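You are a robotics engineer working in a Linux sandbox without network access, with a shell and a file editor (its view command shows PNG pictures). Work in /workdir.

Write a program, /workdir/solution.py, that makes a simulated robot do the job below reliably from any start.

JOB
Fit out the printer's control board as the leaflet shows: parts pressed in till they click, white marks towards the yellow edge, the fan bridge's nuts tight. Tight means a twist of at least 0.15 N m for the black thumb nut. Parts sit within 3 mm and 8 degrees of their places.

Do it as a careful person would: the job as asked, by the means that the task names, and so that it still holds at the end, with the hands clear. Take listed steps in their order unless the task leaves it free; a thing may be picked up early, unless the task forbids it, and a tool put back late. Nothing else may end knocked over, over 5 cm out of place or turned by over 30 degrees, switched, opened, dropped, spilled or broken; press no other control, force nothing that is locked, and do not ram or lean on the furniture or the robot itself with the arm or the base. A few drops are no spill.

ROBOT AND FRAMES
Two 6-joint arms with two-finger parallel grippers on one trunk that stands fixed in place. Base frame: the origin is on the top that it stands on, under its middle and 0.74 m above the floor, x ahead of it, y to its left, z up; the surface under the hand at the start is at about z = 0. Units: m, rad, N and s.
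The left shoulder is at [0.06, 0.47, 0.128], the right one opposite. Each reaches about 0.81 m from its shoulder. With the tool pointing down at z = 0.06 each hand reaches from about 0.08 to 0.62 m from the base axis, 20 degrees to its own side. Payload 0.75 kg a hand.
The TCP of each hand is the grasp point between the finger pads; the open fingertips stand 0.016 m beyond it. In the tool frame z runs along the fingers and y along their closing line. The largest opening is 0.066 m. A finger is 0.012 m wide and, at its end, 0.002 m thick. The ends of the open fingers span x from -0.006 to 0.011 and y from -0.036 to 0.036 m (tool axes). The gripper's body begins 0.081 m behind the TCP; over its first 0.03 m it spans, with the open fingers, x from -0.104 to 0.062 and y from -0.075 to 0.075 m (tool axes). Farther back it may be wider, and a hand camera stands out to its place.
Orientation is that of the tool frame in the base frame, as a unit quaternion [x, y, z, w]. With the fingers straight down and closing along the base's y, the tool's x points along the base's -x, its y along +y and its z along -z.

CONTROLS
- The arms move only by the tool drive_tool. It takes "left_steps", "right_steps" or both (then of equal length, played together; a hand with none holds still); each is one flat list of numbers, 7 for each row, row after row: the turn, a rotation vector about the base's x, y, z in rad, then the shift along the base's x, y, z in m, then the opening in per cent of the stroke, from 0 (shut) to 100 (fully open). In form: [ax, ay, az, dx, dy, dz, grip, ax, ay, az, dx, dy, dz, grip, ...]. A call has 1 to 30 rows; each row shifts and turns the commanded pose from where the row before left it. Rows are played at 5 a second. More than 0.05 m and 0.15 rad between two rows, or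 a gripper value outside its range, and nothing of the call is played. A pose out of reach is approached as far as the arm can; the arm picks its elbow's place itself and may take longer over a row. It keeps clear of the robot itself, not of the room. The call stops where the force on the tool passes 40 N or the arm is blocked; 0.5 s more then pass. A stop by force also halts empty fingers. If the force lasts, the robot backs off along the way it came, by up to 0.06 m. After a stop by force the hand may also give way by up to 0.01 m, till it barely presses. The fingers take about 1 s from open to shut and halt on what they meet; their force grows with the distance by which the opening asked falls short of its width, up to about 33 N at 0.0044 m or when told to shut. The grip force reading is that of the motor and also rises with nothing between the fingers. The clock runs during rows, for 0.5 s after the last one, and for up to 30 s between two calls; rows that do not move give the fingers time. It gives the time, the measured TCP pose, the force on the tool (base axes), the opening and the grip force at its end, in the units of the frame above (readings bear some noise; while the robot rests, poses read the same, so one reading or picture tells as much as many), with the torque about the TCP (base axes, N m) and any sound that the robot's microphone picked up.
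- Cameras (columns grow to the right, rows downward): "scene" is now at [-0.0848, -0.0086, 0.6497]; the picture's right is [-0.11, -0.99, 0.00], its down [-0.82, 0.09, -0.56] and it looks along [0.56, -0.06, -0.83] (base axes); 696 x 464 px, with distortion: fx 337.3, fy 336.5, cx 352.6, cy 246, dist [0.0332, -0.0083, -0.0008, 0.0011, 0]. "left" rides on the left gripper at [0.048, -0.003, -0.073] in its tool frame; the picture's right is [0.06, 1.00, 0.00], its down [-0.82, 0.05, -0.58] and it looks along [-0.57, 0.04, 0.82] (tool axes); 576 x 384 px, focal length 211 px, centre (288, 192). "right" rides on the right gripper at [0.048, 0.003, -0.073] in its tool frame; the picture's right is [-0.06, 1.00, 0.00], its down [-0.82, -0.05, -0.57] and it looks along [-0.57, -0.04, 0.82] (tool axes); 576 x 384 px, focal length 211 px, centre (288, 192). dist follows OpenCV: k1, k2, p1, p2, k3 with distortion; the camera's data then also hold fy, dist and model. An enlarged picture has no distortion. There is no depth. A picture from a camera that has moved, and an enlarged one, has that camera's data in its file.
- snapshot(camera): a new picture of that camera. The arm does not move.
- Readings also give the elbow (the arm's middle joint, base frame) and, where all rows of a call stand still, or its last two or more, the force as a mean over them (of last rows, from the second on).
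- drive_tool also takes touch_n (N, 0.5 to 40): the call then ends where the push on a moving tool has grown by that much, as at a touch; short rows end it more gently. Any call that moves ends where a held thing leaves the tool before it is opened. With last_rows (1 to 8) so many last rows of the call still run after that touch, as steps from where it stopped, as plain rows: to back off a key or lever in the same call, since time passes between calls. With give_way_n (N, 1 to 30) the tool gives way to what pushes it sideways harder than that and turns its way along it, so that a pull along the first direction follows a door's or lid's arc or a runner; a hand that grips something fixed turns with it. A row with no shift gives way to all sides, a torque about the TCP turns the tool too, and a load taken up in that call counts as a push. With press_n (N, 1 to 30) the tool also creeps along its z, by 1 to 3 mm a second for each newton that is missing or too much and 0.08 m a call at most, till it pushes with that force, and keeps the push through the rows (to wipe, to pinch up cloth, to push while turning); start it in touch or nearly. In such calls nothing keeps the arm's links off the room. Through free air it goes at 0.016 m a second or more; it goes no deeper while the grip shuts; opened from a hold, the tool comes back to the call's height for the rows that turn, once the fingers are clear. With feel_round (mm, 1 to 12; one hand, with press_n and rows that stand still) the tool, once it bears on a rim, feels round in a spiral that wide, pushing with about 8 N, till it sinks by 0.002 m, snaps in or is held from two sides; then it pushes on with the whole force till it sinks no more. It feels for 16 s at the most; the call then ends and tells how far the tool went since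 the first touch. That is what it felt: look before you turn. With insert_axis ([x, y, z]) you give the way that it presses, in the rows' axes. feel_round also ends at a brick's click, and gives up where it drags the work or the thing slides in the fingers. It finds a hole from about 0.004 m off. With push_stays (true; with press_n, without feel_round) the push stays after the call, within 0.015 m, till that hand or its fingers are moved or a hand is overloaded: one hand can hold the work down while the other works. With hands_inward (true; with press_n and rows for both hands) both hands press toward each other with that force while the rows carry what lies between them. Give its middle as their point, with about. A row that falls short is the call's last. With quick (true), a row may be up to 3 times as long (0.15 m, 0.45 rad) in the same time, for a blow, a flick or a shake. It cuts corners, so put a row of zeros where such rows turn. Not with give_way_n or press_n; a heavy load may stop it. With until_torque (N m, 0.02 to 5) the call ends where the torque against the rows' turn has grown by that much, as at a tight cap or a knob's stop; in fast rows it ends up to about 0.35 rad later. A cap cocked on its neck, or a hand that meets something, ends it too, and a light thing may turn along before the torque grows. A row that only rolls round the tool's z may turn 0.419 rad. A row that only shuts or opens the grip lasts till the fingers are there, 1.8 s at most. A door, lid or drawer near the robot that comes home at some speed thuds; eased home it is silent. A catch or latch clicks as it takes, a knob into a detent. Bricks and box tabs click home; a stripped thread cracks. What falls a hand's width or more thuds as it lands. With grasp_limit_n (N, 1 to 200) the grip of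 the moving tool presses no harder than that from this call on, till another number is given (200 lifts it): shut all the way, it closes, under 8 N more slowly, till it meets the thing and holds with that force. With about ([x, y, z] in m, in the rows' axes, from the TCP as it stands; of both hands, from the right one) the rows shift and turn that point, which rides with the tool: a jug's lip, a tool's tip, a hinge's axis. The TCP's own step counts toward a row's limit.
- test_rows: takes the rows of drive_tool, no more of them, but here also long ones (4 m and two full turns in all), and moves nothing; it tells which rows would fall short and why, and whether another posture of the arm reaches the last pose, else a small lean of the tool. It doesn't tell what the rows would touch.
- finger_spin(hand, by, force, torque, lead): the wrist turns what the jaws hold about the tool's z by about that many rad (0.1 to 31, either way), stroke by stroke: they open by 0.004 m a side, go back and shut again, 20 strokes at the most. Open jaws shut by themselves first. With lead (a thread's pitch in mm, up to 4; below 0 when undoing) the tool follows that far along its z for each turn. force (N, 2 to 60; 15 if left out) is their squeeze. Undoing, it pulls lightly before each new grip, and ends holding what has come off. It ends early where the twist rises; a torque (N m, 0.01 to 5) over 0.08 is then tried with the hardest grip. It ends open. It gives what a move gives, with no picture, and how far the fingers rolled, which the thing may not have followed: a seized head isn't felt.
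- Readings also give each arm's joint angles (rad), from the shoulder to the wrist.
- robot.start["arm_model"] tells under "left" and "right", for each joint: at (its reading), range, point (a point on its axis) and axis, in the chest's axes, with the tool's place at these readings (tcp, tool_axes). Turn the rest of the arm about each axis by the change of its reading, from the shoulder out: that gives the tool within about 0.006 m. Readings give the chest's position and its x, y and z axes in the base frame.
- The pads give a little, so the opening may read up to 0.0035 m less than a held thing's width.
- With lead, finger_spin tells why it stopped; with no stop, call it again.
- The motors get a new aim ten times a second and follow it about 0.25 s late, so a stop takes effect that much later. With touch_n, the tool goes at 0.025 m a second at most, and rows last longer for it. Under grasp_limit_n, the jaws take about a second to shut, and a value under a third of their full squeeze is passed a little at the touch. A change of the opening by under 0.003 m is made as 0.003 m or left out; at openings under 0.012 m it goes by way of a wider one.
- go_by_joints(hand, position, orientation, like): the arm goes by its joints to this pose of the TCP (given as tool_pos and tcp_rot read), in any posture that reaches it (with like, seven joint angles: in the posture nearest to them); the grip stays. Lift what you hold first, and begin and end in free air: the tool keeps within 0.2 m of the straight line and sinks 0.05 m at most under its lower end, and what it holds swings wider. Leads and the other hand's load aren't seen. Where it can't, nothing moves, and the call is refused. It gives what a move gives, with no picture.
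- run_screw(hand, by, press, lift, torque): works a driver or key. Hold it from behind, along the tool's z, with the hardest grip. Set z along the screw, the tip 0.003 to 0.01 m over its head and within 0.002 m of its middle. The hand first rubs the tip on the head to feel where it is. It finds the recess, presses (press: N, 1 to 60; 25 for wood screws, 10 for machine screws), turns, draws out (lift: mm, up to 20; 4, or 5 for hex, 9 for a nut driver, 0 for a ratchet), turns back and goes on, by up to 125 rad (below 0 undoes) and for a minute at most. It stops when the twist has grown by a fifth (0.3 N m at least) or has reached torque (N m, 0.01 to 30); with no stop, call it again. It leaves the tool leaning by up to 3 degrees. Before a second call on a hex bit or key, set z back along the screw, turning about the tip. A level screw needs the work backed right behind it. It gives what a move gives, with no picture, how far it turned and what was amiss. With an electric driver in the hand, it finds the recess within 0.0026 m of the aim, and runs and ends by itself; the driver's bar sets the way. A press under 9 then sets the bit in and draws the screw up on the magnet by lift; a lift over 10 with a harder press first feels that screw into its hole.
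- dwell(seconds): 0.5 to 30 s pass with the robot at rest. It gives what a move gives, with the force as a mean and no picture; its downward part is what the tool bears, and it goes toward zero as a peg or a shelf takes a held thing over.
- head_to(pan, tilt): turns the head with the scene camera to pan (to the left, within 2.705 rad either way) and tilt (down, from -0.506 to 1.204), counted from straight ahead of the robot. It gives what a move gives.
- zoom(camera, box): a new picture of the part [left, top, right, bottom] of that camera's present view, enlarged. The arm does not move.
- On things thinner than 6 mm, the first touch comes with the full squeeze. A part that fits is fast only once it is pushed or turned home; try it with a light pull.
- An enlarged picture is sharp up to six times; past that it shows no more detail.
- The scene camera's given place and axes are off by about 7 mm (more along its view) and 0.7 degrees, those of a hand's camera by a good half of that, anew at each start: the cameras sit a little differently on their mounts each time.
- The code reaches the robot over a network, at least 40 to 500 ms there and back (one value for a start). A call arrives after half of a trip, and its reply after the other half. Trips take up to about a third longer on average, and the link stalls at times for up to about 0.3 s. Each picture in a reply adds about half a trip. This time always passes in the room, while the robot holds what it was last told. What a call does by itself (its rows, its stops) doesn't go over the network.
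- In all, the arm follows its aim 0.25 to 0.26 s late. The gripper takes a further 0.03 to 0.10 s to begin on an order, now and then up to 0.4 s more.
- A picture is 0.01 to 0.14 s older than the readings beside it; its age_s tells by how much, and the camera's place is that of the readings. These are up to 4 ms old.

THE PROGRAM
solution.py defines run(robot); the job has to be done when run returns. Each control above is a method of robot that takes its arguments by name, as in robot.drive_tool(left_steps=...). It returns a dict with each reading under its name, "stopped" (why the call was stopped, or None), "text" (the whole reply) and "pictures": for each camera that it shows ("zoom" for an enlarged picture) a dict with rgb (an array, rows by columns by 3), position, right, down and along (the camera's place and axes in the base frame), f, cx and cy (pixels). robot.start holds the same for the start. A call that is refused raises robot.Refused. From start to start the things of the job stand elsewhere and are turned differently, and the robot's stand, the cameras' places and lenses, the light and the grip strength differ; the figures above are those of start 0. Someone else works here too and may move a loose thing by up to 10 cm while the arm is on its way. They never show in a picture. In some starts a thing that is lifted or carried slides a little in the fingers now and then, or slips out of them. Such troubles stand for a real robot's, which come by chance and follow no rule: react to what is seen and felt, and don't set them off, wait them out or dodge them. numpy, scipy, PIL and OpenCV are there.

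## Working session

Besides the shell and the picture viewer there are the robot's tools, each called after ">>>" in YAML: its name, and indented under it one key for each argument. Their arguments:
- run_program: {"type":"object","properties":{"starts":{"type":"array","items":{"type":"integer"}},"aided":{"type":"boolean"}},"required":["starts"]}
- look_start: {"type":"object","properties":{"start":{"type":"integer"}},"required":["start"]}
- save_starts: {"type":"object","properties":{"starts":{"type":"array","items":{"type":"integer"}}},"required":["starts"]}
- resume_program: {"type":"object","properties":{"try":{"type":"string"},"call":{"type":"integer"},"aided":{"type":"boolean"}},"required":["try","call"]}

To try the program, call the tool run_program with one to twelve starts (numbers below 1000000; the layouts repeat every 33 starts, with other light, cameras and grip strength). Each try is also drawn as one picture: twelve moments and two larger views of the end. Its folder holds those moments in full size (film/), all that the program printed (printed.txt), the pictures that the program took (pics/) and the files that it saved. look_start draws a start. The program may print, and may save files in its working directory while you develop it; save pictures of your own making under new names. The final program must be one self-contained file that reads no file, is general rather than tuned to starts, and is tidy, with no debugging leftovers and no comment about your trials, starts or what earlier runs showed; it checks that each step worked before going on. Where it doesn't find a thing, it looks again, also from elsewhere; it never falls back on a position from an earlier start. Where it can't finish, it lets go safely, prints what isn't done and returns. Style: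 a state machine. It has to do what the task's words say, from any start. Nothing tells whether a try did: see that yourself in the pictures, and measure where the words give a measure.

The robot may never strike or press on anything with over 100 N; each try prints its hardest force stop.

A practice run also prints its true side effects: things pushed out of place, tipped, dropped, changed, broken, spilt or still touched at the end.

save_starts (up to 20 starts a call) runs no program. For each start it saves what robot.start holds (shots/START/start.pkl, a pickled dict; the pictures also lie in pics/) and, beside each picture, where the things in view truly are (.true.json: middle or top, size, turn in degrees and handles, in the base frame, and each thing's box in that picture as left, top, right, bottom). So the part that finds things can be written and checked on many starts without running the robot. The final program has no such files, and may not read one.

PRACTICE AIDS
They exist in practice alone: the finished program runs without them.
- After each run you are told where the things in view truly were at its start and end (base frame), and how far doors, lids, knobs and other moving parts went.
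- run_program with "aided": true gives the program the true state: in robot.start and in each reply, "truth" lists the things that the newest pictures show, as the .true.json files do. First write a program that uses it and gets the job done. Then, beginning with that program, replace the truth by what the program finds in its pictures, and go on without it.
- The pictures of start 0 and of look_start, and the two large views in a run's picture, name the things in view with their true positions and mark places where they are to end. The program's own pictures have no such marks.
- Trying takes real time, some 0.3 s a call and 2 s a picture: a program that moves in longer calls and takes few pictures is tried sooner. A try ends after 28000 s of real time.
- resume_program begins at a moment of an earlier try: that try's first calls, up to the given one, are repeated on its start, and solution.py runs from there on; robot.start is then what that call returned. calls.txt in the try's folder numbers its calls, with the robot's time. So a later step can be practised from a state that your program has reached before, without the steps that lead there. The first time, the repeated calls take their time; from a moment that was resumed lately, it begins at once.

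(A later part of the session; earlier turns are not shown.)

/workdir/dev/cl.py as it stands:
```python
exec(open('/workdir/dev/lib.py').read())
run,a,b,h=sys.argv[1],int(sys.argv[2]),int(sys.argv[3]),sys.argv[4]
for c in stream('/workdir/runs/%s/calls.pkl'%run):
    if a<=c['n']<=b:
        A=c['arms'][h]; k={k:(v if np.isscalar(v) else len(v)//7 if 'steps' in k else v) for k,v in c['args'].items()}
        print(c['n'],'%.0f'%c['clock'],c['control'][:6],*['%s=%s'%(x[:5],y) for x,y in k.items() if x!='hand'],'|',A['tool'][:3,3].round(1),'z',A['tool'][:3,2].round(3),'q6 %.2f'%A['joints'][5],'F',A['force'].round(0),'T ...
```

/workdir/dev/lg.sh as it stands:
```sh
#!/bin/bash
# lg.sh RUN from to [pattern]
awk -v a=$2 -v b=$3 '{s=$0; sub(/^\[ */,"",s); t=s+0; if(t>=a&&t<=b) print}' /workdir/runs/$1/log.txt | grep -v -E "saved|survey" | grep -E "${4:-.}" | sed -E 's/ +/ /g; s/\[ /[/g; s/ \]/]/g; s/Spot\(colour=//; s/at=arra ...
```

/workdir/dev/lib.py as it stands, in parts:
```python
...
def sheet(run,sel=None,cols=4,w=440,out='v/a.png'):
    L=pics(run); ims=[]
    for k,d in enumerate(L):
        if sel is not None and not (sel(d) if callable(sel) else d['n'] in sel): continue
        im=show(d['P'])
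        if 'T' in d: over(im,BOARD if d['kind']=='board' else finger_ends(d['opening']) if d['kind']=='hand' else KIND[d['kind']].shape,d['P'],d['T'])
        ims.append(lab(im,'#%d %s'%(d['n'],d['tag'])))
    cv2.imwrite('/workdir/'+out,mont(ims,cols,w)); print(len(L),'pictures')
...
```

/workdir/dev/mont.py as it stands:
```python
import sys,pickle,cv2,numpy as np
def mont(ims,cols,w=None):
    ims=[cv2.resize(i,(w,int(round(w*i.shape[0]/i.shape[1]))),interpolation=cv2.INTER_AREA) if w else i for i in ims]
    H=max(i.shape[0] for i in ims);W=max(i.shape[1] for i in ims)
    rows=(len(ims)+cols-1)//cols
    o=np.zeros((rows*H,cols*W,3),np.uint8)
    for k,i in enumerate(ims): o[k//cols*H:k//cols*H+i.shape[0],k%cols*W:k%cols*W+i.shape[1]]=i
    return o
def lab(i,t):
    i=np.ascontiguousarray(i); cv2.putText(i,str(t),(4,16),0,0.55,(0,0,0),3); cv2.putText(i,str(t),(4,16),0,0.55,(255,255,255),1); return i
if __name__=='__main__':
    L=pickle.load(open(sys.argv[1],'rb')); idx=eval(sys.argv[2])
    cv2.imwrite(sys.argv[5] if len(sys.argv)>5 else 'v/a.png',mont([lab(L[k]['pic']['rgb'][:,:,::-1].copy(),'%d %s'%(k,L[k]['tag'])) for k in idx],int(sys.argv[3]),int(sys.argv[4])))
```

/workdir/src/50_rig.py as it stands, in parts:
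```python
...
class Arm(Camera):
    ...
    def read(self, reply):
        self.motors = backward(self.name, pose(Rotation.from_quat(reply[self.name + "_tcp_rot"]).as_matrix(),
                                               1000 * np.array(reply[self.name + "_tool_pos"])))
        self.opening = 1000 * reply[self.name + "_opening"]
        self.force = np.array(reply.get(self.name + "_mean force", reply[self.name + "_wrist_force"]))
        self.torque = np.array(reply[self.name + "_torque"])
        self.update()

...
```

View /workdir/runs/036_start37/film.png

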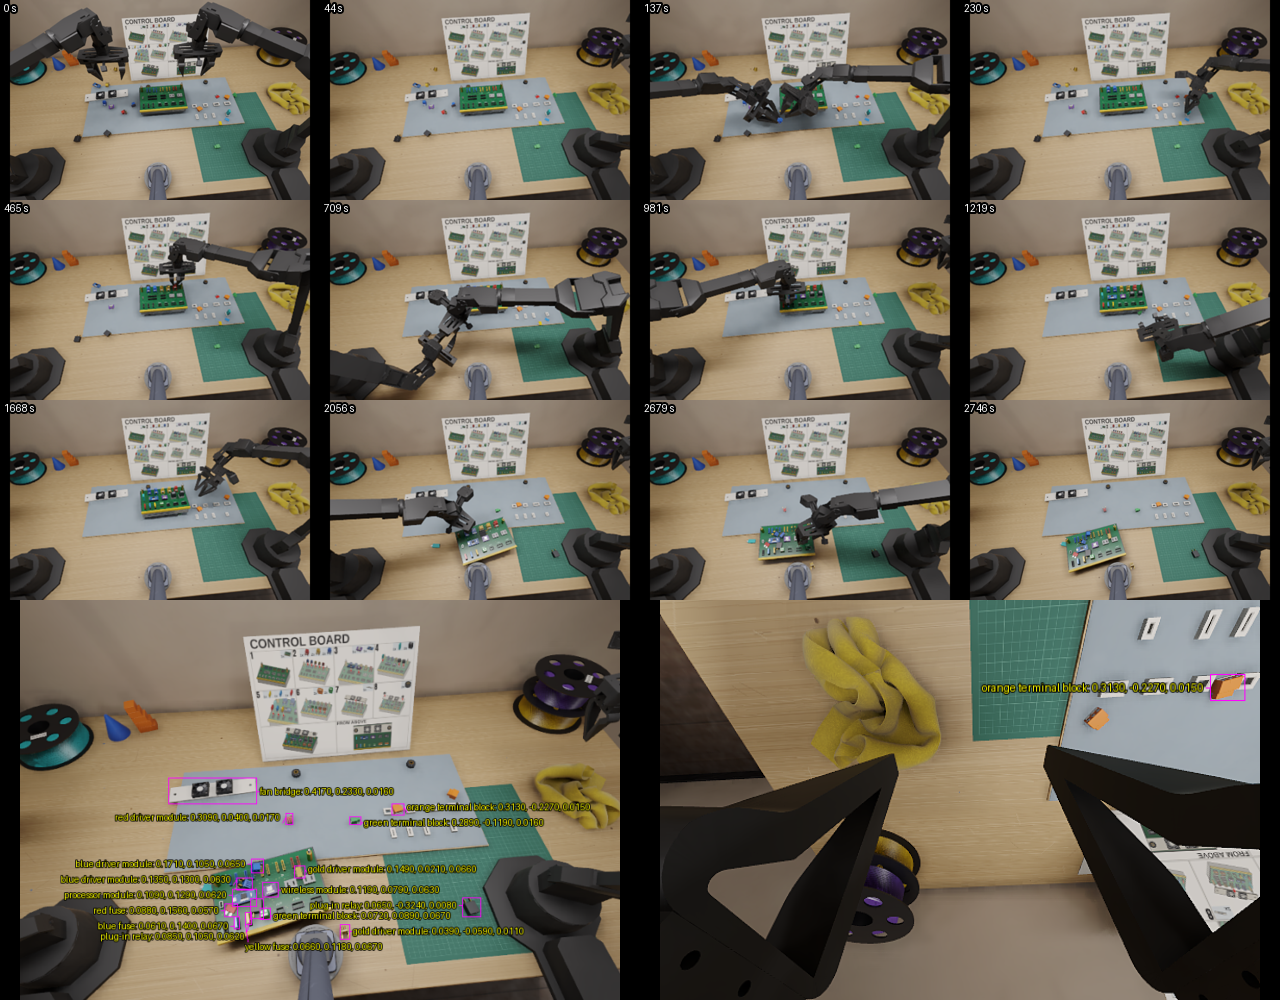

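```bash
cd /workdir && W=190 dev/lg.sh 036_start37 1440 1548 | grep -v -E "locate|settled" | tail -42; python3 dev/cl.py 036_start37 960 972 right
```

```text
[1442 #910] examine 'green', ([311.63, 26.69, 71.]), area=154.0)
[1456 #917] examine 'green', ([361.07, -117.69, 71.]), area=108.0)
[1472 #924] examine 'green', ([360.87, -79.01, 71.]), area=57.0)
[1478 #929] look around [337.43 -48.66 72.37]
[1478 #929] examine 'green', ([295.72, -14.83, 71.]), area=142.0)
[1489 #938] examine 'green', ([340.62, 30.1 , 71.]), area=120.0)
[1504 #945] examine 'green', ([294.99, -47.03, 71.]), area=106.0)
[1526 #955] STATE pick green terminal block cpu 63
[1526 #955] first grasp right z [0. -0. -1.] y [1. 0. 0.] tip [0. -0. 6.4] w 12.8 c 2.98 lean 1 slant 0
[1530 #958] watch right green terminal block OK e 0.72 c 0.99 seen 127 sure 336 turned 1.2 side 0.7 depth -0.1 (raw -0.1 0.3deg) sd 1.0
[1530 #958] afloat 57.6 -> 57.6
[1537 #964] grip right 0.0 -> 11.9
[1539 #965] STATE inspect green terminal block cpu 63
[1539 #966] watch right green terminal block OK e 0.58 c 0.97 seen 145 sure 336 turned 12.4 side 1.7 depth 3.1 (raw -0.2 0.2deg) sd 1.1
[1539 #966] next grasp (0.9) None | held z [0.21 0.05 -0.98] y [0.98 -0.03 0.21] tip [0.36 1.11 10.31] w 13.4 c 0.00
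[1539 #966] STATE insert green terminal block cpu 63
[1540 #967] reply drive_tool stopped in row 4 (right hand): the force on the tool passed its limit at 40 N (the readings are from after the stop); the commanded pose is now the measured one 
[1540 #967] TROUBLE stopped in row 4 (right hand): the force on the tool passed its limit at 40 N (the readings are from after the stop); the commanded pose is now the measured one
[1540 #967] STATE recover green terminal block cpu 63
[1541 #968] reply drive_tool None stops so far: 1, the hardest at 40 N
[1542 #969] reply drive_tool None stops so far: 1, the hardest at 40 N
[1543 #970] reply drive_tool stopped in row 3 (right hand): the held thing left the tool; the commanded pose is now the measured one stops so far: 1, the hardest at 40 N | stopped in row 3 (
[1543 #970] TROUBLE stopped in row 3 (right hand): the held thing left the tool; the commanded pose is now the measured one
[1543 #970] STATE recover green terminal block cpu 63
[1544 #971] reply drive_tool None stops so far: 1, the hardest at 40 N
[1545 #972] reply drive_tool None stops so far: 1, the hardest at 40 N
[1547 #973] reply drive_tool None stops so far: 1, the hardest at 40 N
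[1547 #973] STATE inspect green terminal block cpu 63
[1547 #973] TROUBLE the green terminal block has slipped out
[1547 #973] STATE recover green terminal block cpu 63
[1548 #974] reply drive_tool None stops so far: 1, the hardest at 40 N
960 1532 drive_ right=5 | [293.4 -35.5  96.9] z [-0.01  0.03 -1.  ] q6 2.63 F [1. 1. 2.] T -0.01 o 22.3 
961 1534 drive_ right=2 | [293.1 -35.9  93.2] z [-0.02  0.02 -1.  ] q6 2.63 F [-2. -2.  0.] T 0.02 o 22.3 
962 1534 drive_ right=2 | [294.  -35.3  93.9] z [-0.02  0.03 -1.  ] q6 2.62 F [ 0.  1. -2.] T 0.00 o 22.3 
963 1536 drive_ right=2 | [295.2 -34.3  96.1] z [-0.01  0.03 -1.  ] q6 2.62 F [-1. -0. -2.] T -0.01 o 22.3 
964 1537 drive_ right=1 | [294.1 -33.9  96.5] z [-0.01  0.03 -1.  ] q6 2.62 F [ 0.  1. -2.] T 0.03 o 11.9 
965 1539 drive_ right=7 | [297.6 -37.2 122.8] z [-0.03  0.   -1.  ] q6 2.61 F [  0.  -2. -15.] T 0.17 o 12.2 
967 1540 drive_ right=5 | [280.  -40.4 110.4] z [ 0.1  -0.02 -0.99] q6 2.70 F [-3. -7.  0.] T 0.15 o 12.1 stopped in row 4 (right hand):
968 1541 drive_ left_=2 | [279.8 -40.2 110.3] z [ 0.1  -0.02 -0.99] q6 2.70 F [-2. -7. -0.] T 0.12 o 12.1 
969 1542 drive_ right=2 | [279.8 -40.  110.4] z [ 0.09 -0.02 -0.99] q6 2.69 F [-2. -4.  0.] T 0.14 o 12.1 
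970 1543 drive_ right=4 | [277.6 -35.6 127.5] z [ 0.08 -0.02 -1.  ] q6 2.69 F [ 0. -1. -3.] T -0.01 o 0.0 stopped in row 3 (right hand):
971 1544 drive_ left_=2 | [277.5 -35.8 127.8] z [ 0.08 -0.02 -1.  ] q6 2.69 F [-0. -2. -0.] T 0.00 o 0.0 
972 1545 drive_ right=2 | [277.4 -36.2 127.9] z [ 0.08 -0.02 -1.  ] q6 2.69 F [-1. -3. -0.] T -0.04 o 0.0 
```

```bash
cd /workdir && grep " survey" runs/036_start37/log.txt | cut -c1-900 | head -3; W=150 dev/lg.sh 036_start37 1085 1442 "STATE (find|pick|hand|begin|ins)|examine|locate|look|TROUBLE|grasp" | cut -c1-150; cat src/65_spots.py
```

```text
[  85 #51]  survey blue(220,-341):276 gold(204,-304):263 green(98,-258):415 green(282,-141):308 green(334,54):67 teal(259,-362):459 green(282,-113):77 black(202,212):582 black(186,335):809 gold(186,201):28 gold(203,329):30 gold(351,-384):426 green(357,-426):450 orange(371,-690):42 orange(347,-381):646 black(452,-295):491 gold(293,-228):351 green(373,-79):33 green(378,-16):33 orange(290,-226):566 red(354,-334):285 black(336,96):273 black(295,132):105 black(409,203):943 black(438,215):315 blue(351,98):199 gold(599,201):539 gold(484,239):477 green(396,-36):229 green(376,-48):42 green(375,16):60 green(395,37):73 green(284,51):277 green(372,56):30 orange(607,209):69 purple(339,204):349 red(303,145):309 black(406,266):1130 black(435,252):122 black(433,277):306 black(490,295):93 blue(368,240):484 blue(485,293):640 orange(654,449):755 teal(618,600):27 teal(590,608):226 teal(532,670):28
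[1014 #658]  survey gold(227,-660):342 gold(203,-304):261 green(98,-258):422 green(282,-142):296 green(282,-114):74 green(292,52):388 gold(351,-384):425 green(356,-427):458 orange(371,-692):33 orange(347,-381):654 black(451,-295):481 gold(292,-228):345 green(363,-151):27 green(386,-131):386 green(333,-111):94 green(386,-96):280 green(353,-76):29 green(386,-64):308 orange(290,-226):570 green(393,-33):149 green(385,-0):322 green(282,30):158 green(393,34):123 green(332,36):33 green(372,55):100 orange(654,449):764 teal(618,601):33 teal(591,608):232 teal(532,670):28
[1227 #792]  survey green(283,-143):265 green(286,-116):33 green(292,52):403 gold(351,-384):428 green(356,-427):463 orange(347,-381):653 black(454,-296):587 gold(292,-228):347 green(386,-130):392 green(276,-127):325 green(354,-115):89 green(332,-110):89 green(386,-96):289 green(362,-79):30 green(387,-64):299 green(330,36):32 orange(290,-226):568 green(393,-33):153 green(385,-0):311 green(286,7):89 green(282,30):178 green(394,35):102 green(373,55):91 orange(654,449):757 teal(613,602):59 teal(591,608):231 teal(532,674):63
[1085 #703] STATE begin_part green terminal block cpu 38
[1085 #703] STATE find green terminal block cpu 38
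[1085 #703] examine 'green', ([98.25, -258.48, 10.]), area=422.0)
[1094 #707] locate green terminal block e 0.66 c 0.96 seen 152 score 485 [100.92 -258.42 7.84] tilt 92
[1099 #710] locate green terminal block e 0.77 c 1.00 seen 117 score 544 [100.08 -258.66 7.43] tilt 89
[1099 #710] STATE pick green terminal block cpu 39
[1099 #710] first grasp right z [-1. 0. -0.] y [0. 1. 0.] tip [-2.1 0. 1.05] w 15.0 c 0.09 lean 1 slant 0
[1111 #717] STATE inspect green terminal block cpu 39
[1111 #718] next grasp (1.7) z [0. 0. -1.] y [0. -1. 0.] tip [-0. 0. 10.7] w 15.0 c 0.49 | held z [-1. 0.01 0.05] y [0.01 1. 0.] tip [-2.4 -0.23 2.17]
[1111 #718] STATE hand_over green terminal block cpu 39
[1116 #719] TROUBLE stopped in row 23 (right hand): the held thing left the tool; the commanded pose is now the measured one
[1118 #721] STATE inspect green terminal block cpu 39
[1118 #721] TROUBLE the green terminal block has slipped out
[1120 #723] STATE find green terminal block cpu 39
[1124 #725] look around [203.89 -84.58 10.]
[1124 #725] examine 'green', ([279.92, -135.98, 71.]), area=325.0)
[1128 #728] locate green terminal block e 0.50 c 0.61 seen 66 score 34 [292.96 -130.54 63.64] tilt 147
[1132 #731] locate green terminal block e 0.58 c 0.85 seen 45 score 113 [293.5 -133.74 68.52] tilt 145
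[1137 #734] locate green terminal block e 0.53 c 0.92 seen 32 score 58 [294.28 -128.25 57.24] tilt 3
[1137 #734] examine 'green', ([312.27, -142.08, 71.]), area=313.0)
[1139 #737] locate green terminal block e 0.56 c 0.85 seen 23 score 30 [293.46 -132.78 61.37] tilt 97
[1143 #740] locate green terminal block e 0.82 c 0.29 seen 17 score 24 [293.26 -134.99 59.96] tilt 12
[1143 #740] examine 'green', ([292.08, 51.94, 71.]), area=388.0)
[1154 #744] locate green terminal block e 0.57 c 0.86 seen 80 score 148 [289.84 64.38 85.23] tilt 158
[1159 #747] locate green terminal block e 0.35 c 0.94 seen 64 score 37 [283.52 28.56 76.69] tilt 112
[1159 #747] examine 'green', ([385.92, -130.52, 71.]), area=386.0)
[1169 #751] locate green terminal block e 0.50 c 0.59 seen 37 score 48 [387.91 -120.21 62.11] tilt 151
[1175 #754] locate green terminal block e 0.34 c 0.92 seen 67 score 91 [380.16 -132.11 67.77] tilt 82
[1175 #754] examine 'green', ([386.18, -64.37, 71.]), area=308.0)
[1178 #757] locate green terminal block e 0.47 c 0.98 seen 42 score 41 [383.69 -65.75 57.67] tilt 131
[1183 #760] locate green terminal block e 0.29 c 0.61 seen 49 score 7 [384.55 -58.98 65.34] tilt 103
[1183 #760] examine 'green', ([385.39, -0.45, 71.]), area=322.0)
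[1185 #763] locate green terminal block e 0.48 c 0.74 seen 53 score 64 [367.68 -6.7 88.4] tilt 135
[1190 #766] locate green terminal block e 0.46 c 0.76 seen 41 score 14 [395.46 1.76 65.43] tilt 162
[1196 #769] locate green terminal block e 0.32 c 0.73 seen 73 score -4 [371.69 -33.1 69.18] tilt 129
[1196 #769] examine 'green', ([386.4 , -96.12, 71.]), area=280.0)
[1198 #772] locate green terminal block e 0.41 c 0.95 seen 23 score 15 [386.83 -90.05 67.49] tilt 28
[1202 #775] locate green terminal block e 0.37 c 0.76 seen 45 score 13 [388.34 -95.86 62.15] tilt 155
[1202 #775] examine 'green', ([270.84, -131.24, 10.]), area=153.0)
[1207 #778] locate green terminal block e 0.00 c 0.00 seen 0 score 0 [279.16 -136.6 18.15] tilt 35
[1219 #782] locate green terminal block e 0.61 c 0.90 seen 100 score 260 [271.88 -127.08 19.32] tilt 91
[1227 #792] examine 'green', ([281.51, 29.6 , 71.]), area=178.0)
[1235 #795] locate green terminal block e 0.00 c 0.00 seen 0 score 0 [290.93 16.71 52.83] tilt 102
[1241 #798] locate green terminal block e 0.49 c 0.98 seen 56 score 42 [278.94 29.05 86.65] tilt 146
[1241 #798] examine 'green', ([392.52, -32.54, 71.]), area=153.0)
[1255 #803] locate green terminal block e 0.39 c 0.53 seen 84 score -33 [402.25 -19.94 67.36] tilt 144
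[1259 #806] locate green terminal block e 0.62 c 0.86 seen 75 score 111 [388.35 -33.18 70.91] tilt 57
[1263 #809] locate green terminal block e 0.42 c 0.76 seen 41 score 24 [376.05 -41.66 60.75] tilt 120
[1263 #809] examine 'green', ([286.34, 7.44, 71.]), area=89.0)
[1274 #813] locate green terminal block e 0.41 c 0.81 seen 60 score 18 [281.6 13.79 65.99] tilt 145
[1274 #813] examine 'green', ([356.31, -426.69, 10.]), area=463.0)
[1284 #817] locate green terminal block e 0.81 c 0.98 seen 116 score 612 [357.47 -425.92 12.19] tilt 69
[1284 #817] STATE pick green terminal block cpu 50
[1284 #817] first grasp right z [-1. 0. -0.] y [0. -1. 0.] tip [0.4 0. 1.05] w 15.0 c 0.63 lean 33 slant 0
[1296 #825] STATE inspect green terminal block cpu 50
[1296 #826] next grasp (1.7) z [0. -0. -1.] y [-1. 0. 0.] tip [0. 0. 10.7] w 12.8 c 0.59 | held z [-1. 0.01 -0.] y [-0.01 -1. 0.01] tip [0.92 0.03 1.5
[1296 #826] STATE hand_over green terminal block cpu 50
[1317 #837] STATE inspect green terminal block cpu 50
[1317 #838] next grasp (0.5) None | held z [0.01 0.01 -1.] y [-1. -0. -0.01] tip [-0.1 -0.3 10.66] w 13.1 c 0.00
[1317 #838] STATE insert green terminal block cpu 51
[1345 #857] STATE begin_part green terminal block cpu 51
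[1345 #857] STATE find green terminal block cpu 51
[1358 #868] look around [461.85 41.53 8.52]
[1366 #871] look around [462.52 -138.47 9.27]
[1366 #871] examine 'green', ([393.44, 34.34, 71.]), area=110.0)
[1375 #875] locate green terminal block e 0.37 c 0.91 seen 105 score 84 [392.64 57.35 84.86] tilt 117
[1379 #878] locate green terminal block e 0.28 c 0.97 seen 75 score 165 [385.1 33.51 70.61] tilt 58
[1379 #878] examine 'green', ([371.1 , 55.22, 71.]), area=106.0)
[1384 #881] locate green terminal block e 0.37 c 0.70 seen 94 score 16 [381.1 50.78 69.45] tilt 108
[1389 #884] locate green terminal block e 0.34 c 0.96 seen 85 score 156 [380.46 32.75 76.47] tilt 57
[1389 #884] examine 'green', ([332.28, -110.55, 71.]), area=90.0)
[1399 #888] locate green terminal block e 0.00 c 0.00 seen 0 score 0 [337.04 -115.98 67.86] tilt 12
[1407 #891] look around [336.56 121.07 8.66]
[1407 #891] examine 'green', ([355.49, -55.36, 71.]), area=391.0)
[1417 #895] locate green terminal block e 0.22 c 0.96 seen 106 score 66 [361.3 -33.03 70.14] tilt 104
[1421 #898] locate green terminal block e 0.41 c 0.97 seen 22 score 23 [385.21 -66.49 53.05] tilt 159
[1426 #900] look around [337.82 -218.93 10.08]
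[1426 #900] examine 'green', ([361.14, -147.5 , 71.]), area=327.0)
[1428 #903] locate green terminal block e 0.53 c 0.93 seen 49 score 118 [345.58 -151.11 73.25] tilt 144
[1432 #906] locate green terminal block e 0.46 c 0.84 seen 146 score 71 [347.66 -139.66 89.03] tilt 76
[1442 #910] locate green terminal block e 0.46 c 0.65 seen 103 score 51 [341.08 -126.63 80.45] tilt 103
[1442 #910] examine 'green', ([311.63, 26.69, 71.]), area=154.0)
# ---------------------------------------------------------------------------------------------
# Patches of colour
# ---------------------------------------------------------------------------------------------

PART_COLOURS = sorted({kind.colour for kind, _ in PLAN})
BENCH_LOW, BENCH_HIGH = np.array([-60.0, -760.0]), np.array([700.0, 760.0])  # where parts are sought


@dataclass(eq=False)
class Spot:
    """A patch of colour that may be a part."""
    colour: str
    at: np.ndarray
    area: float


def over_board(board, point):
    return bool((np.abs(carry(inverse(board), point)[:2]) < (70, 109)).all())


def on_plane(picture, pixel, height):
    """The point at this height that a pixel shows."""
    ray, eye = picture.ray(pixel) @ picture.camera[:3, :3].T, picture.camera[:3, 3]
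    return eye + ray * ((height - eye[2]) / np.minimum(ray[..., 2:], -0.05))


def outlines(picture, things):
    """Mask of the pixels that these things, with their poses in the base frame, cover."""
    mask = np.zeros(picture.size[::-1], "u1")
    for shape, place in things:
        for corners, _, _ in shape.solids:
            seen = carry(inverse(picture.camera) @ place, corners)
            ahead, behind = seen[seen[:, 2] > 5], seen[seen[:, 2] <= 5]
            if len(ahead):
                cuts = [a + (b - a) * (a[2] - 5) / (a[2] - b[2]) for a in ahead for b in behind]
                pixels = np.clip(picture.project(np.vstack([ahead] + cuts)), -30000, 30000)
                cv2.fillConvexPoly(mask, cv2.convexHull(np.round(pixels).astype(np.int32)), 1)
    return mask


def find_spots(picture, known, board):
    """The patches of the parts' colours in a picture, but for the things known to be there."""
    rim = np.array([(u, v) for u in np.linspace(0, 1, 5) for v in np.linspace(0, 1, 5)]) * picture.size
    footprint, eye = on_plane(picture, rim, 10)[:, :2], picture.camera[:3, 3]
    low, high = np.maximum(footprint.min(0), BENCH_LOW), np.minimum(footprint.max(0), BENCH_HIGH)
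    if (high - low).min() < 30:
        return []
    grid = np.stack(np.meshgrid(np.arange(low[0], high[0]), np.arange(low[1], high[1]), [10.0]), -1)[:, :, 0]
    seen = carry(inverse(picture.camera), grid)
    pixels = picture.project(seen).astype("f")
    from_above = cv2.remap(cv2.blur(picture.rgb, (2, 2)), pixels, None, cv2.INTER_LINEAR, borderMode=cv2.BORDER_REPLICATE)
    covered = cv2.remap(outlines(picture, known) | (picture.rgb.max(2) == 0), pixels, None, cv2.INTER_NEAREST)
    usable = picture.shows(seen) & (seen[..., 2] < 2.5 * picture.focal) & (cv2.dilate(covered, np.ones((5, 5))) == 0)
    tone = np.clip(np.sqrt(from_above) * 230, 0, 255).astype("u1")
    stands_out = usable & (cv2.absdiff(tone, cv2.medianBlur(tone, 71)).max(2) > 22)
    likeness, spots = colour_maps(from_above), []
    for colour in PART_COLOURS:
        mask = (stands_out & (likeness[COLOURS.index(colour)] > 0.5)).astype("u1")
        mask = cv2.morphologyEx(cv2.morphologyEx(mask, cv2.MORPH_CLOSE, np.ones((3, 3))), cv2.MORPH_OPEN, np.ones((3, 3)))
        if colour == "black":
            mask = cv2.morphologyEx(mask, cv2.MORPH_OPEN, cv2.getStructuringElement(cv2.MORPH_ELLIPSE, (7, 7)))
        _, _, stats, middles = cv2.connectedComponentsWithStats(mask)
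        share = cv2.blur(likeness[COLOURS.index(colour)] * usable, (61, 61))
        for (_, _, width, height, area), middle in zip(stats[1:], middles[1:]):
            sprawling = colour == "gold" and share[int(middle[1]), int(middle[0])] > 0.45
            if (90 if colour == "black" else 25) < area and max(width, height) < (130 if colour == "black" else 65) and not sprawling:
                at = np.r_[low + middle, 10.0]
                higher = eye + (at - eye) * (eye[2] - BOARD_HEIGHT - 8) / (eye[2] - 10)
                start, end = carry(inverse(board), [eye, at])
                if over_board(board, higher):
                    spots.append(Spot(colour, higher, float(area)))
                elif SURROUNDINGS.distance(at) > 0 and SUPPLY.cast(start, (end - start)[None])[0][0] > 1:
                    spots.append(Spot(colour, at, float(area)))
    return spots
```

```bash
cd /workdir && grep -n -E "TROUBLE" runs/036_start36/log.txt | cut -c1-110 | sed -n '1,3p;12,19p'; L=$(grep -n "TROUBLE the socket" runs/036_start36/log.txt | cut -d: -f1); sed -n "$((L-34)),$((L+1))p" runs/036_start36/log.txt | grep -v -E "saved|settled" | sed -E 's/ +/ /g' | cut -c1-170
```

```text
418:[ 869 #509] TROUBLE a pose is out of reach
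564:[1166 #674] TROUBLE there is no free way
572:[1172 #679] TROUBLE there is no free way
627:[1198 #704] TROUBLE there is no free way
703:[1335 #782] TROUBLE the blue fuse was missed
717:[1360 #801] TROUBLE the blue fuse was missed
824:[1561 #913] TROUBLE there is no free way
1128:[2151 #1253] TROUBLE the thumb nut had to be set down
1160:[2230 #1302] TROUBLE the socket is not to be made out
1162:[2239 #1316] TROUBLE the board is not in view
1173:[2265 #1326] TROUBLE the other hand does not see the thumb nut
[2148 #1251] grip right 32.5 -> 32.4
[2151 #1253] TROUBLE the thumb nut had to be set down
[2151 #1253] STATE recover thumb nut cpu 65
[2154 #1255] STATE find thumb nut cpu 65
[2165 #1258] look around [140.4 5.17 10. ]
[2165 #1258] examine Spot(colour='black', at=array([146.59, 11.23, 10. ]), area=212.0)
[2170 #1261] locate thumb nut e 0.59 c 0.95 seen 217 score 566 [141.88 4.42 8.31] tilt 1
[2175 #1264] locate thumb nut e 0.60 c 0.94 seen 214 score 541 [142.49 2.8 8.47] tilt 1
[2175 #1264] STATE pick thumb nut cpu 67
[2175 #1264] first grasp left z [ 0. 0. -1.] y [-0.95 0.31 0. ] tip [-0.99 -3.04 4.1 ] w 23.8 c 0.11 lean 1 slant 0
[2183 #1267] watch left thumb nut OK e 0.63 c 0.89 seen 192 sure 105 turned 1.0 side 1.6 depth -0.3 (raw -0.3 0.4deg) sd 0.9
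[2183 #1267] afloat -0.1 -> -0.1
[2192 #1274] grip left 0.0 -> 22.7
[2194 #1275] STATE inspect thumb nut cpu 67
[2194 #1276] watch left thumb nut OK e 0.56 c 0.91 seen 188 sure 217 turned 2.6 side 0.2 depth 0.0 (raw +0.2 0.4deg) sd 0.9
[2194 #1276] next grasp (0.2) None | held z [-0.01 -0.01 -1. ] y [-0.96 0.27 0.01] tip [-0.72 -2.7 4.21] w 23.9 c 0.00
[2194 #1276] STATE start_nut thumb nut cpu 67
[2205 #1280] watch left thumb nut OK e 0.51 c 0.97 seen 192 sure 217 turned 0.2 side 0.0 depth 0.0 (raw +0.1 0.2deg) sd 0.9
[2205 #1280] sight e 0.41 seen 67 board off [-0.11 0.05 -0.11] [-0.23 -0.79 0.08] => turn [0.08 0.31 0.55] end [-1.13 1.96 11.26]
[2212 #1285] push 4 F [ 1.34 -0.9 8.5 ] turn [ 0.24 -0.44 0.41] end [1.59 0.44 9.33] open 22.7
[2212 #1286] watch left thumb nut OK e 0.51 c 0.99 seen 191 sure 217 turned 0.1 side 0.0 depth 0.0 (raw +0.0 0.2deg) sd 0.9
[2212 #1286] sight e 0.51 seen 57 board off [-0.08 0.05 -0.11] [-0.21 -0.62 0.03] => turn [ 0.11 -0.4 0.36] end [1.56 0.26 9.38]
[2215 #1289] watch left thumb nut OK e 0.51 c 0.95 seen 185 sure 217 turned 0.0 side 0.0 depth 0.0 (raw +0.1 0.1deg) sd 0.9
[2215 #1289] sight e 0.45 seen 73 board off [-0.24 -0.07 -0.4 ] [ 1.93 0.51 -3.5 ] => turn [0.27 0.05 0.59] end [-2.09 -0.69 18.14]
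[2227 #1298] push 4 F [ 10.19 -12.9 25.32] turn [-0.8 -0.51 0.14] end [ 1.16 -1.62 12.33] open 22.7
[2227 #1299] watch left thumb nut OK e 0.50 c 0.97 seen 195 sure 217 turned 0.4 side 0.2 depth -0.1 (raw +0.0 0.6deg) sd 0.9
[2227 #1299] sight e 0.67 seen 52 board off [-0.01 -0.09 0.27] [0.12 0.27 0.42] => turn [-0.67 -0.48 -0.57] end [ 2.92 -1.48 8.42]
[2230 #1302] watch left thumb nut OK e 0.52 c 0.96 seen 193 sure 217 turned 0.2 side 0.1 depth -0.0 (raw -0.1 0.4deg) sd 0.9
[2230 #1302] TROUBLE the socket is not to be made out
[2230 #1302] STATE recover thumb nut cpu 69
```

View /workdir/runs/036_start36/film.png

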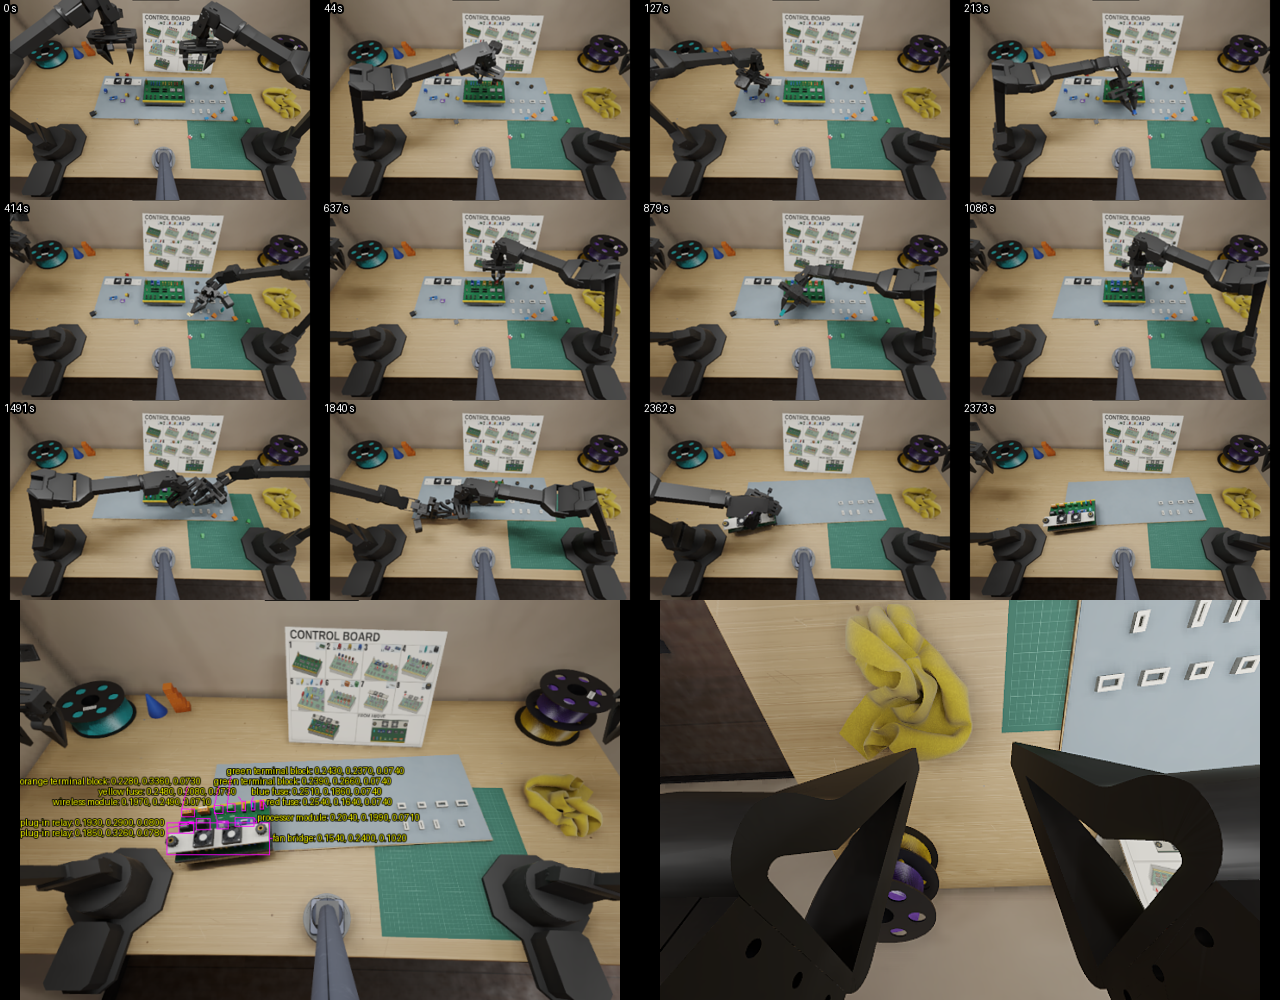

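```bash
cd /workdir && python3 -c "
exec(open('dev/lib.py').read())
sheet('036_start36',lambda d:1279<d['n']<1327 and (d['tag']=='board' or d['n']>1300),cols=4,w=440)
"; python3 dev/cl.py 036_start36 1283 1306 left | cut -c1-130
```

```text
362 pictures
1283 2209 drive_ left_=2 | [376.5  89.3 132. ] z [-0.01 -0.01 -1.  ] q6 -2.15 F [-4.  4. -1.] T -0.01 o 22.7 
1284 2210 drive_ left_=3 | [378.2  89.7 131.2] z [-0. -0. -1.] q6 -2.16 F [-0.  1.  4.] T 0.02 o 22.7 
1285 2212 drive_ left_=3 | [378.1  89.6 131.1] z [-0. -0. -1.] q6 -2.16 F [ 1. -1.  8.] T -0.01 o 22.7 
1287 2213 drive_ left_=2 | [377.1  90.  131.7] z [-0.01  0.   -1.  ] q6 -2.15 F [-2.  4. -1.] T -0.01 o 22.7 
1288 2215 drive_ left_=3 | [376.7  90.  136.3] z [-0.01  0.   -1.  ] q6 -2.16 F [ 0.  0. -3.] T -0.02 o 22.7 
1290 2217 drive_ left_=2 | [377.8  90.4 131.3] z [-0.01 -0.01 -1.  ] q6 -2.14 F [ 0. -0.  9.] T 0.04 o 22.7 
1291 2218 drive_ left_=2 | [378.6  89.5 131.2] z [-0.   -0.01 -1.  ] q6 -2.14 F [-5.  4.  5.] T 0.01 o 22.7 
1292 2219 drive_ left_=2 | [380.   88.7 130.7] z [ 0.   -0.01 -1.  ] q6 -2.14 F [ 0. -2. 11.] T 0.05 o 22.7 
1293 2220 drive_ left_=2 | [380.   88.7 130.7] z [-0.   -0.01 -1.  ] q6 -2.14 F [-0. -0. 12.] T -0.01 o 22.7 
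1294 2221 drive_ left_=2 | [379.9  88.8 130.7] z [-0.   -0.01 -1.  ] q6 -2.14 F [ 5. -7. 15.] T -0.01 o 22.7 
1295 2222 drive_ left_=2 | [379.9  88.8 130.7] z [-0.   -0.01 -1.  ] q6 -2.14 F [ 6. -8. 15.] T 0.01 o 22.7 
1296 2224 drive_ left_=2 | [379.8  88.9 130.7] z [-0.   -0.01 -1.  ] q6 -2.14 F [  9. -12.  16.] T 0.02 o 22.7 
1297 2226 drive_ left_=5 | [379.8  89.1 130.6] z [-0.   -0.01 -1.  ] q6 -2.14 F [ 6. -8. 21.] T 0.01 o 22.7 
1298 2227 drive_ left_=3 | [379.7  89.3 130.5] z [ 0.   -0.02 -1.  ] q6 -2.14 F [ 10. -13.  25.] T 0.06 o 22.7 
1300 2229 drive_ left_=2 | [379.5  89.4 130.4] z [ 0.01 -0.02 -1.  ] q6 -2.14 F [ 13. -15.  14.] T 0.03 o 22.7 
1301 2230 drive_ left_=3 | [378.5  91.7 130.3] z [-0.   -0.01 -1.  ] q6 -2.14 F [ 7. -9.  1.] T -0.01 o 22.7 
1303 2232 drive_ left_=2 | [378.5  92.1 130.3] z [-0.   -0.01 -1.  ] q6 -2.14 F [  8. -11.  12.] T 0.04 o 22.7 
1304 2233 drive_ right=2 | [378.4  92.1 130.3] z [-0.   -0.01 -1.  ] q6 -2.14 F [  8. -10.  13.] T 0.05 o 22.7 
1305 2235 drive_ left_=4 | [364.   96.5 137.3] z [-0.05  0.04 -1.  ] q6 -2.14 F [ -4.  -0. -13.] T 0.01 o 23.0 
1306 2239 drive_ left_=20 | [310.9 563.2 254.8] z [-0.04 -0.04 -1.  ] q6 0.35 F [ 6.  1. -9.] T 0.12 o 22.7 
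```

View /workdir/v/a.png

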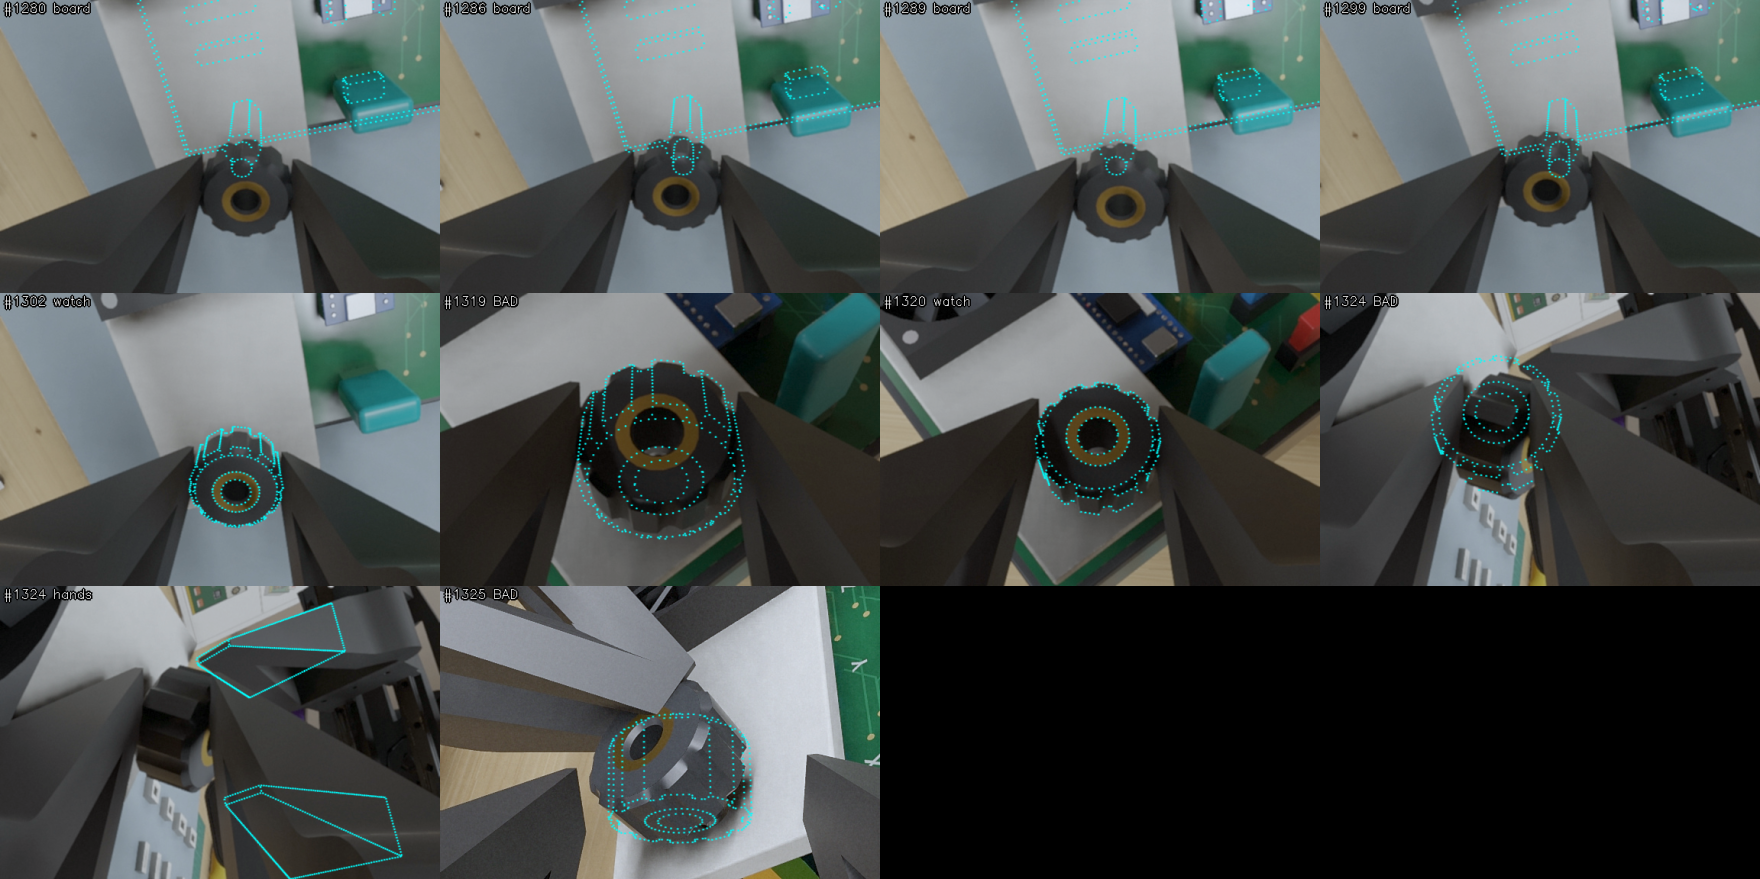

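```bash
cd /workdir; wc -l src/*.py dev/*.py
```

```text
   115 src/10_geometry.py
   145 src/20_shapes.py
   418 src/30_vision.py
   201 src/35_things.py
    80 src/40_kinematics.py
   228 src/50_rig.py
    73 src/55_calibration.py
   125 src/60_room.py
    74 src/65_spots.py
   276 src/70_survey.py
   190 src/75_finder.py
   331 src/80_planner.py
   523 src/90_job.py
    12 dev/aim.py
    31 dev/basic.py
     4 dev/build.py
    36 dev/cal1.py
     6 dev/cl.py
   134 dev/core0.py
   155 dev/debug.py
     4 dev/ed.py
    51 dev/fit3.py
    40 dev/fitboard.py
    11 dev/fitboard2.py
    19 dev/fitboard3.py
     9 dev/fitboard4.py
    24 dev/fitfinger.py
    23 dev/fitparts.py
    19 dev/fitparts2.py
    78 dev/h3.py
    63 dev/lib.py
   123 dev/models.py
    13 dev/mont.py
    18 dev/regress.py
    11 dev/stat.py
    22 dev/x1.py
    19 dev/x10.py
    25 dev/x2.py
    87 dev/x3.py
    18 dev/x4.py
    14 dev/x5.py
     5 dev/x6.py
     4 dev/x7.py
    26 dev/x8.py
    18 dev/x9.py
  3901 total
```

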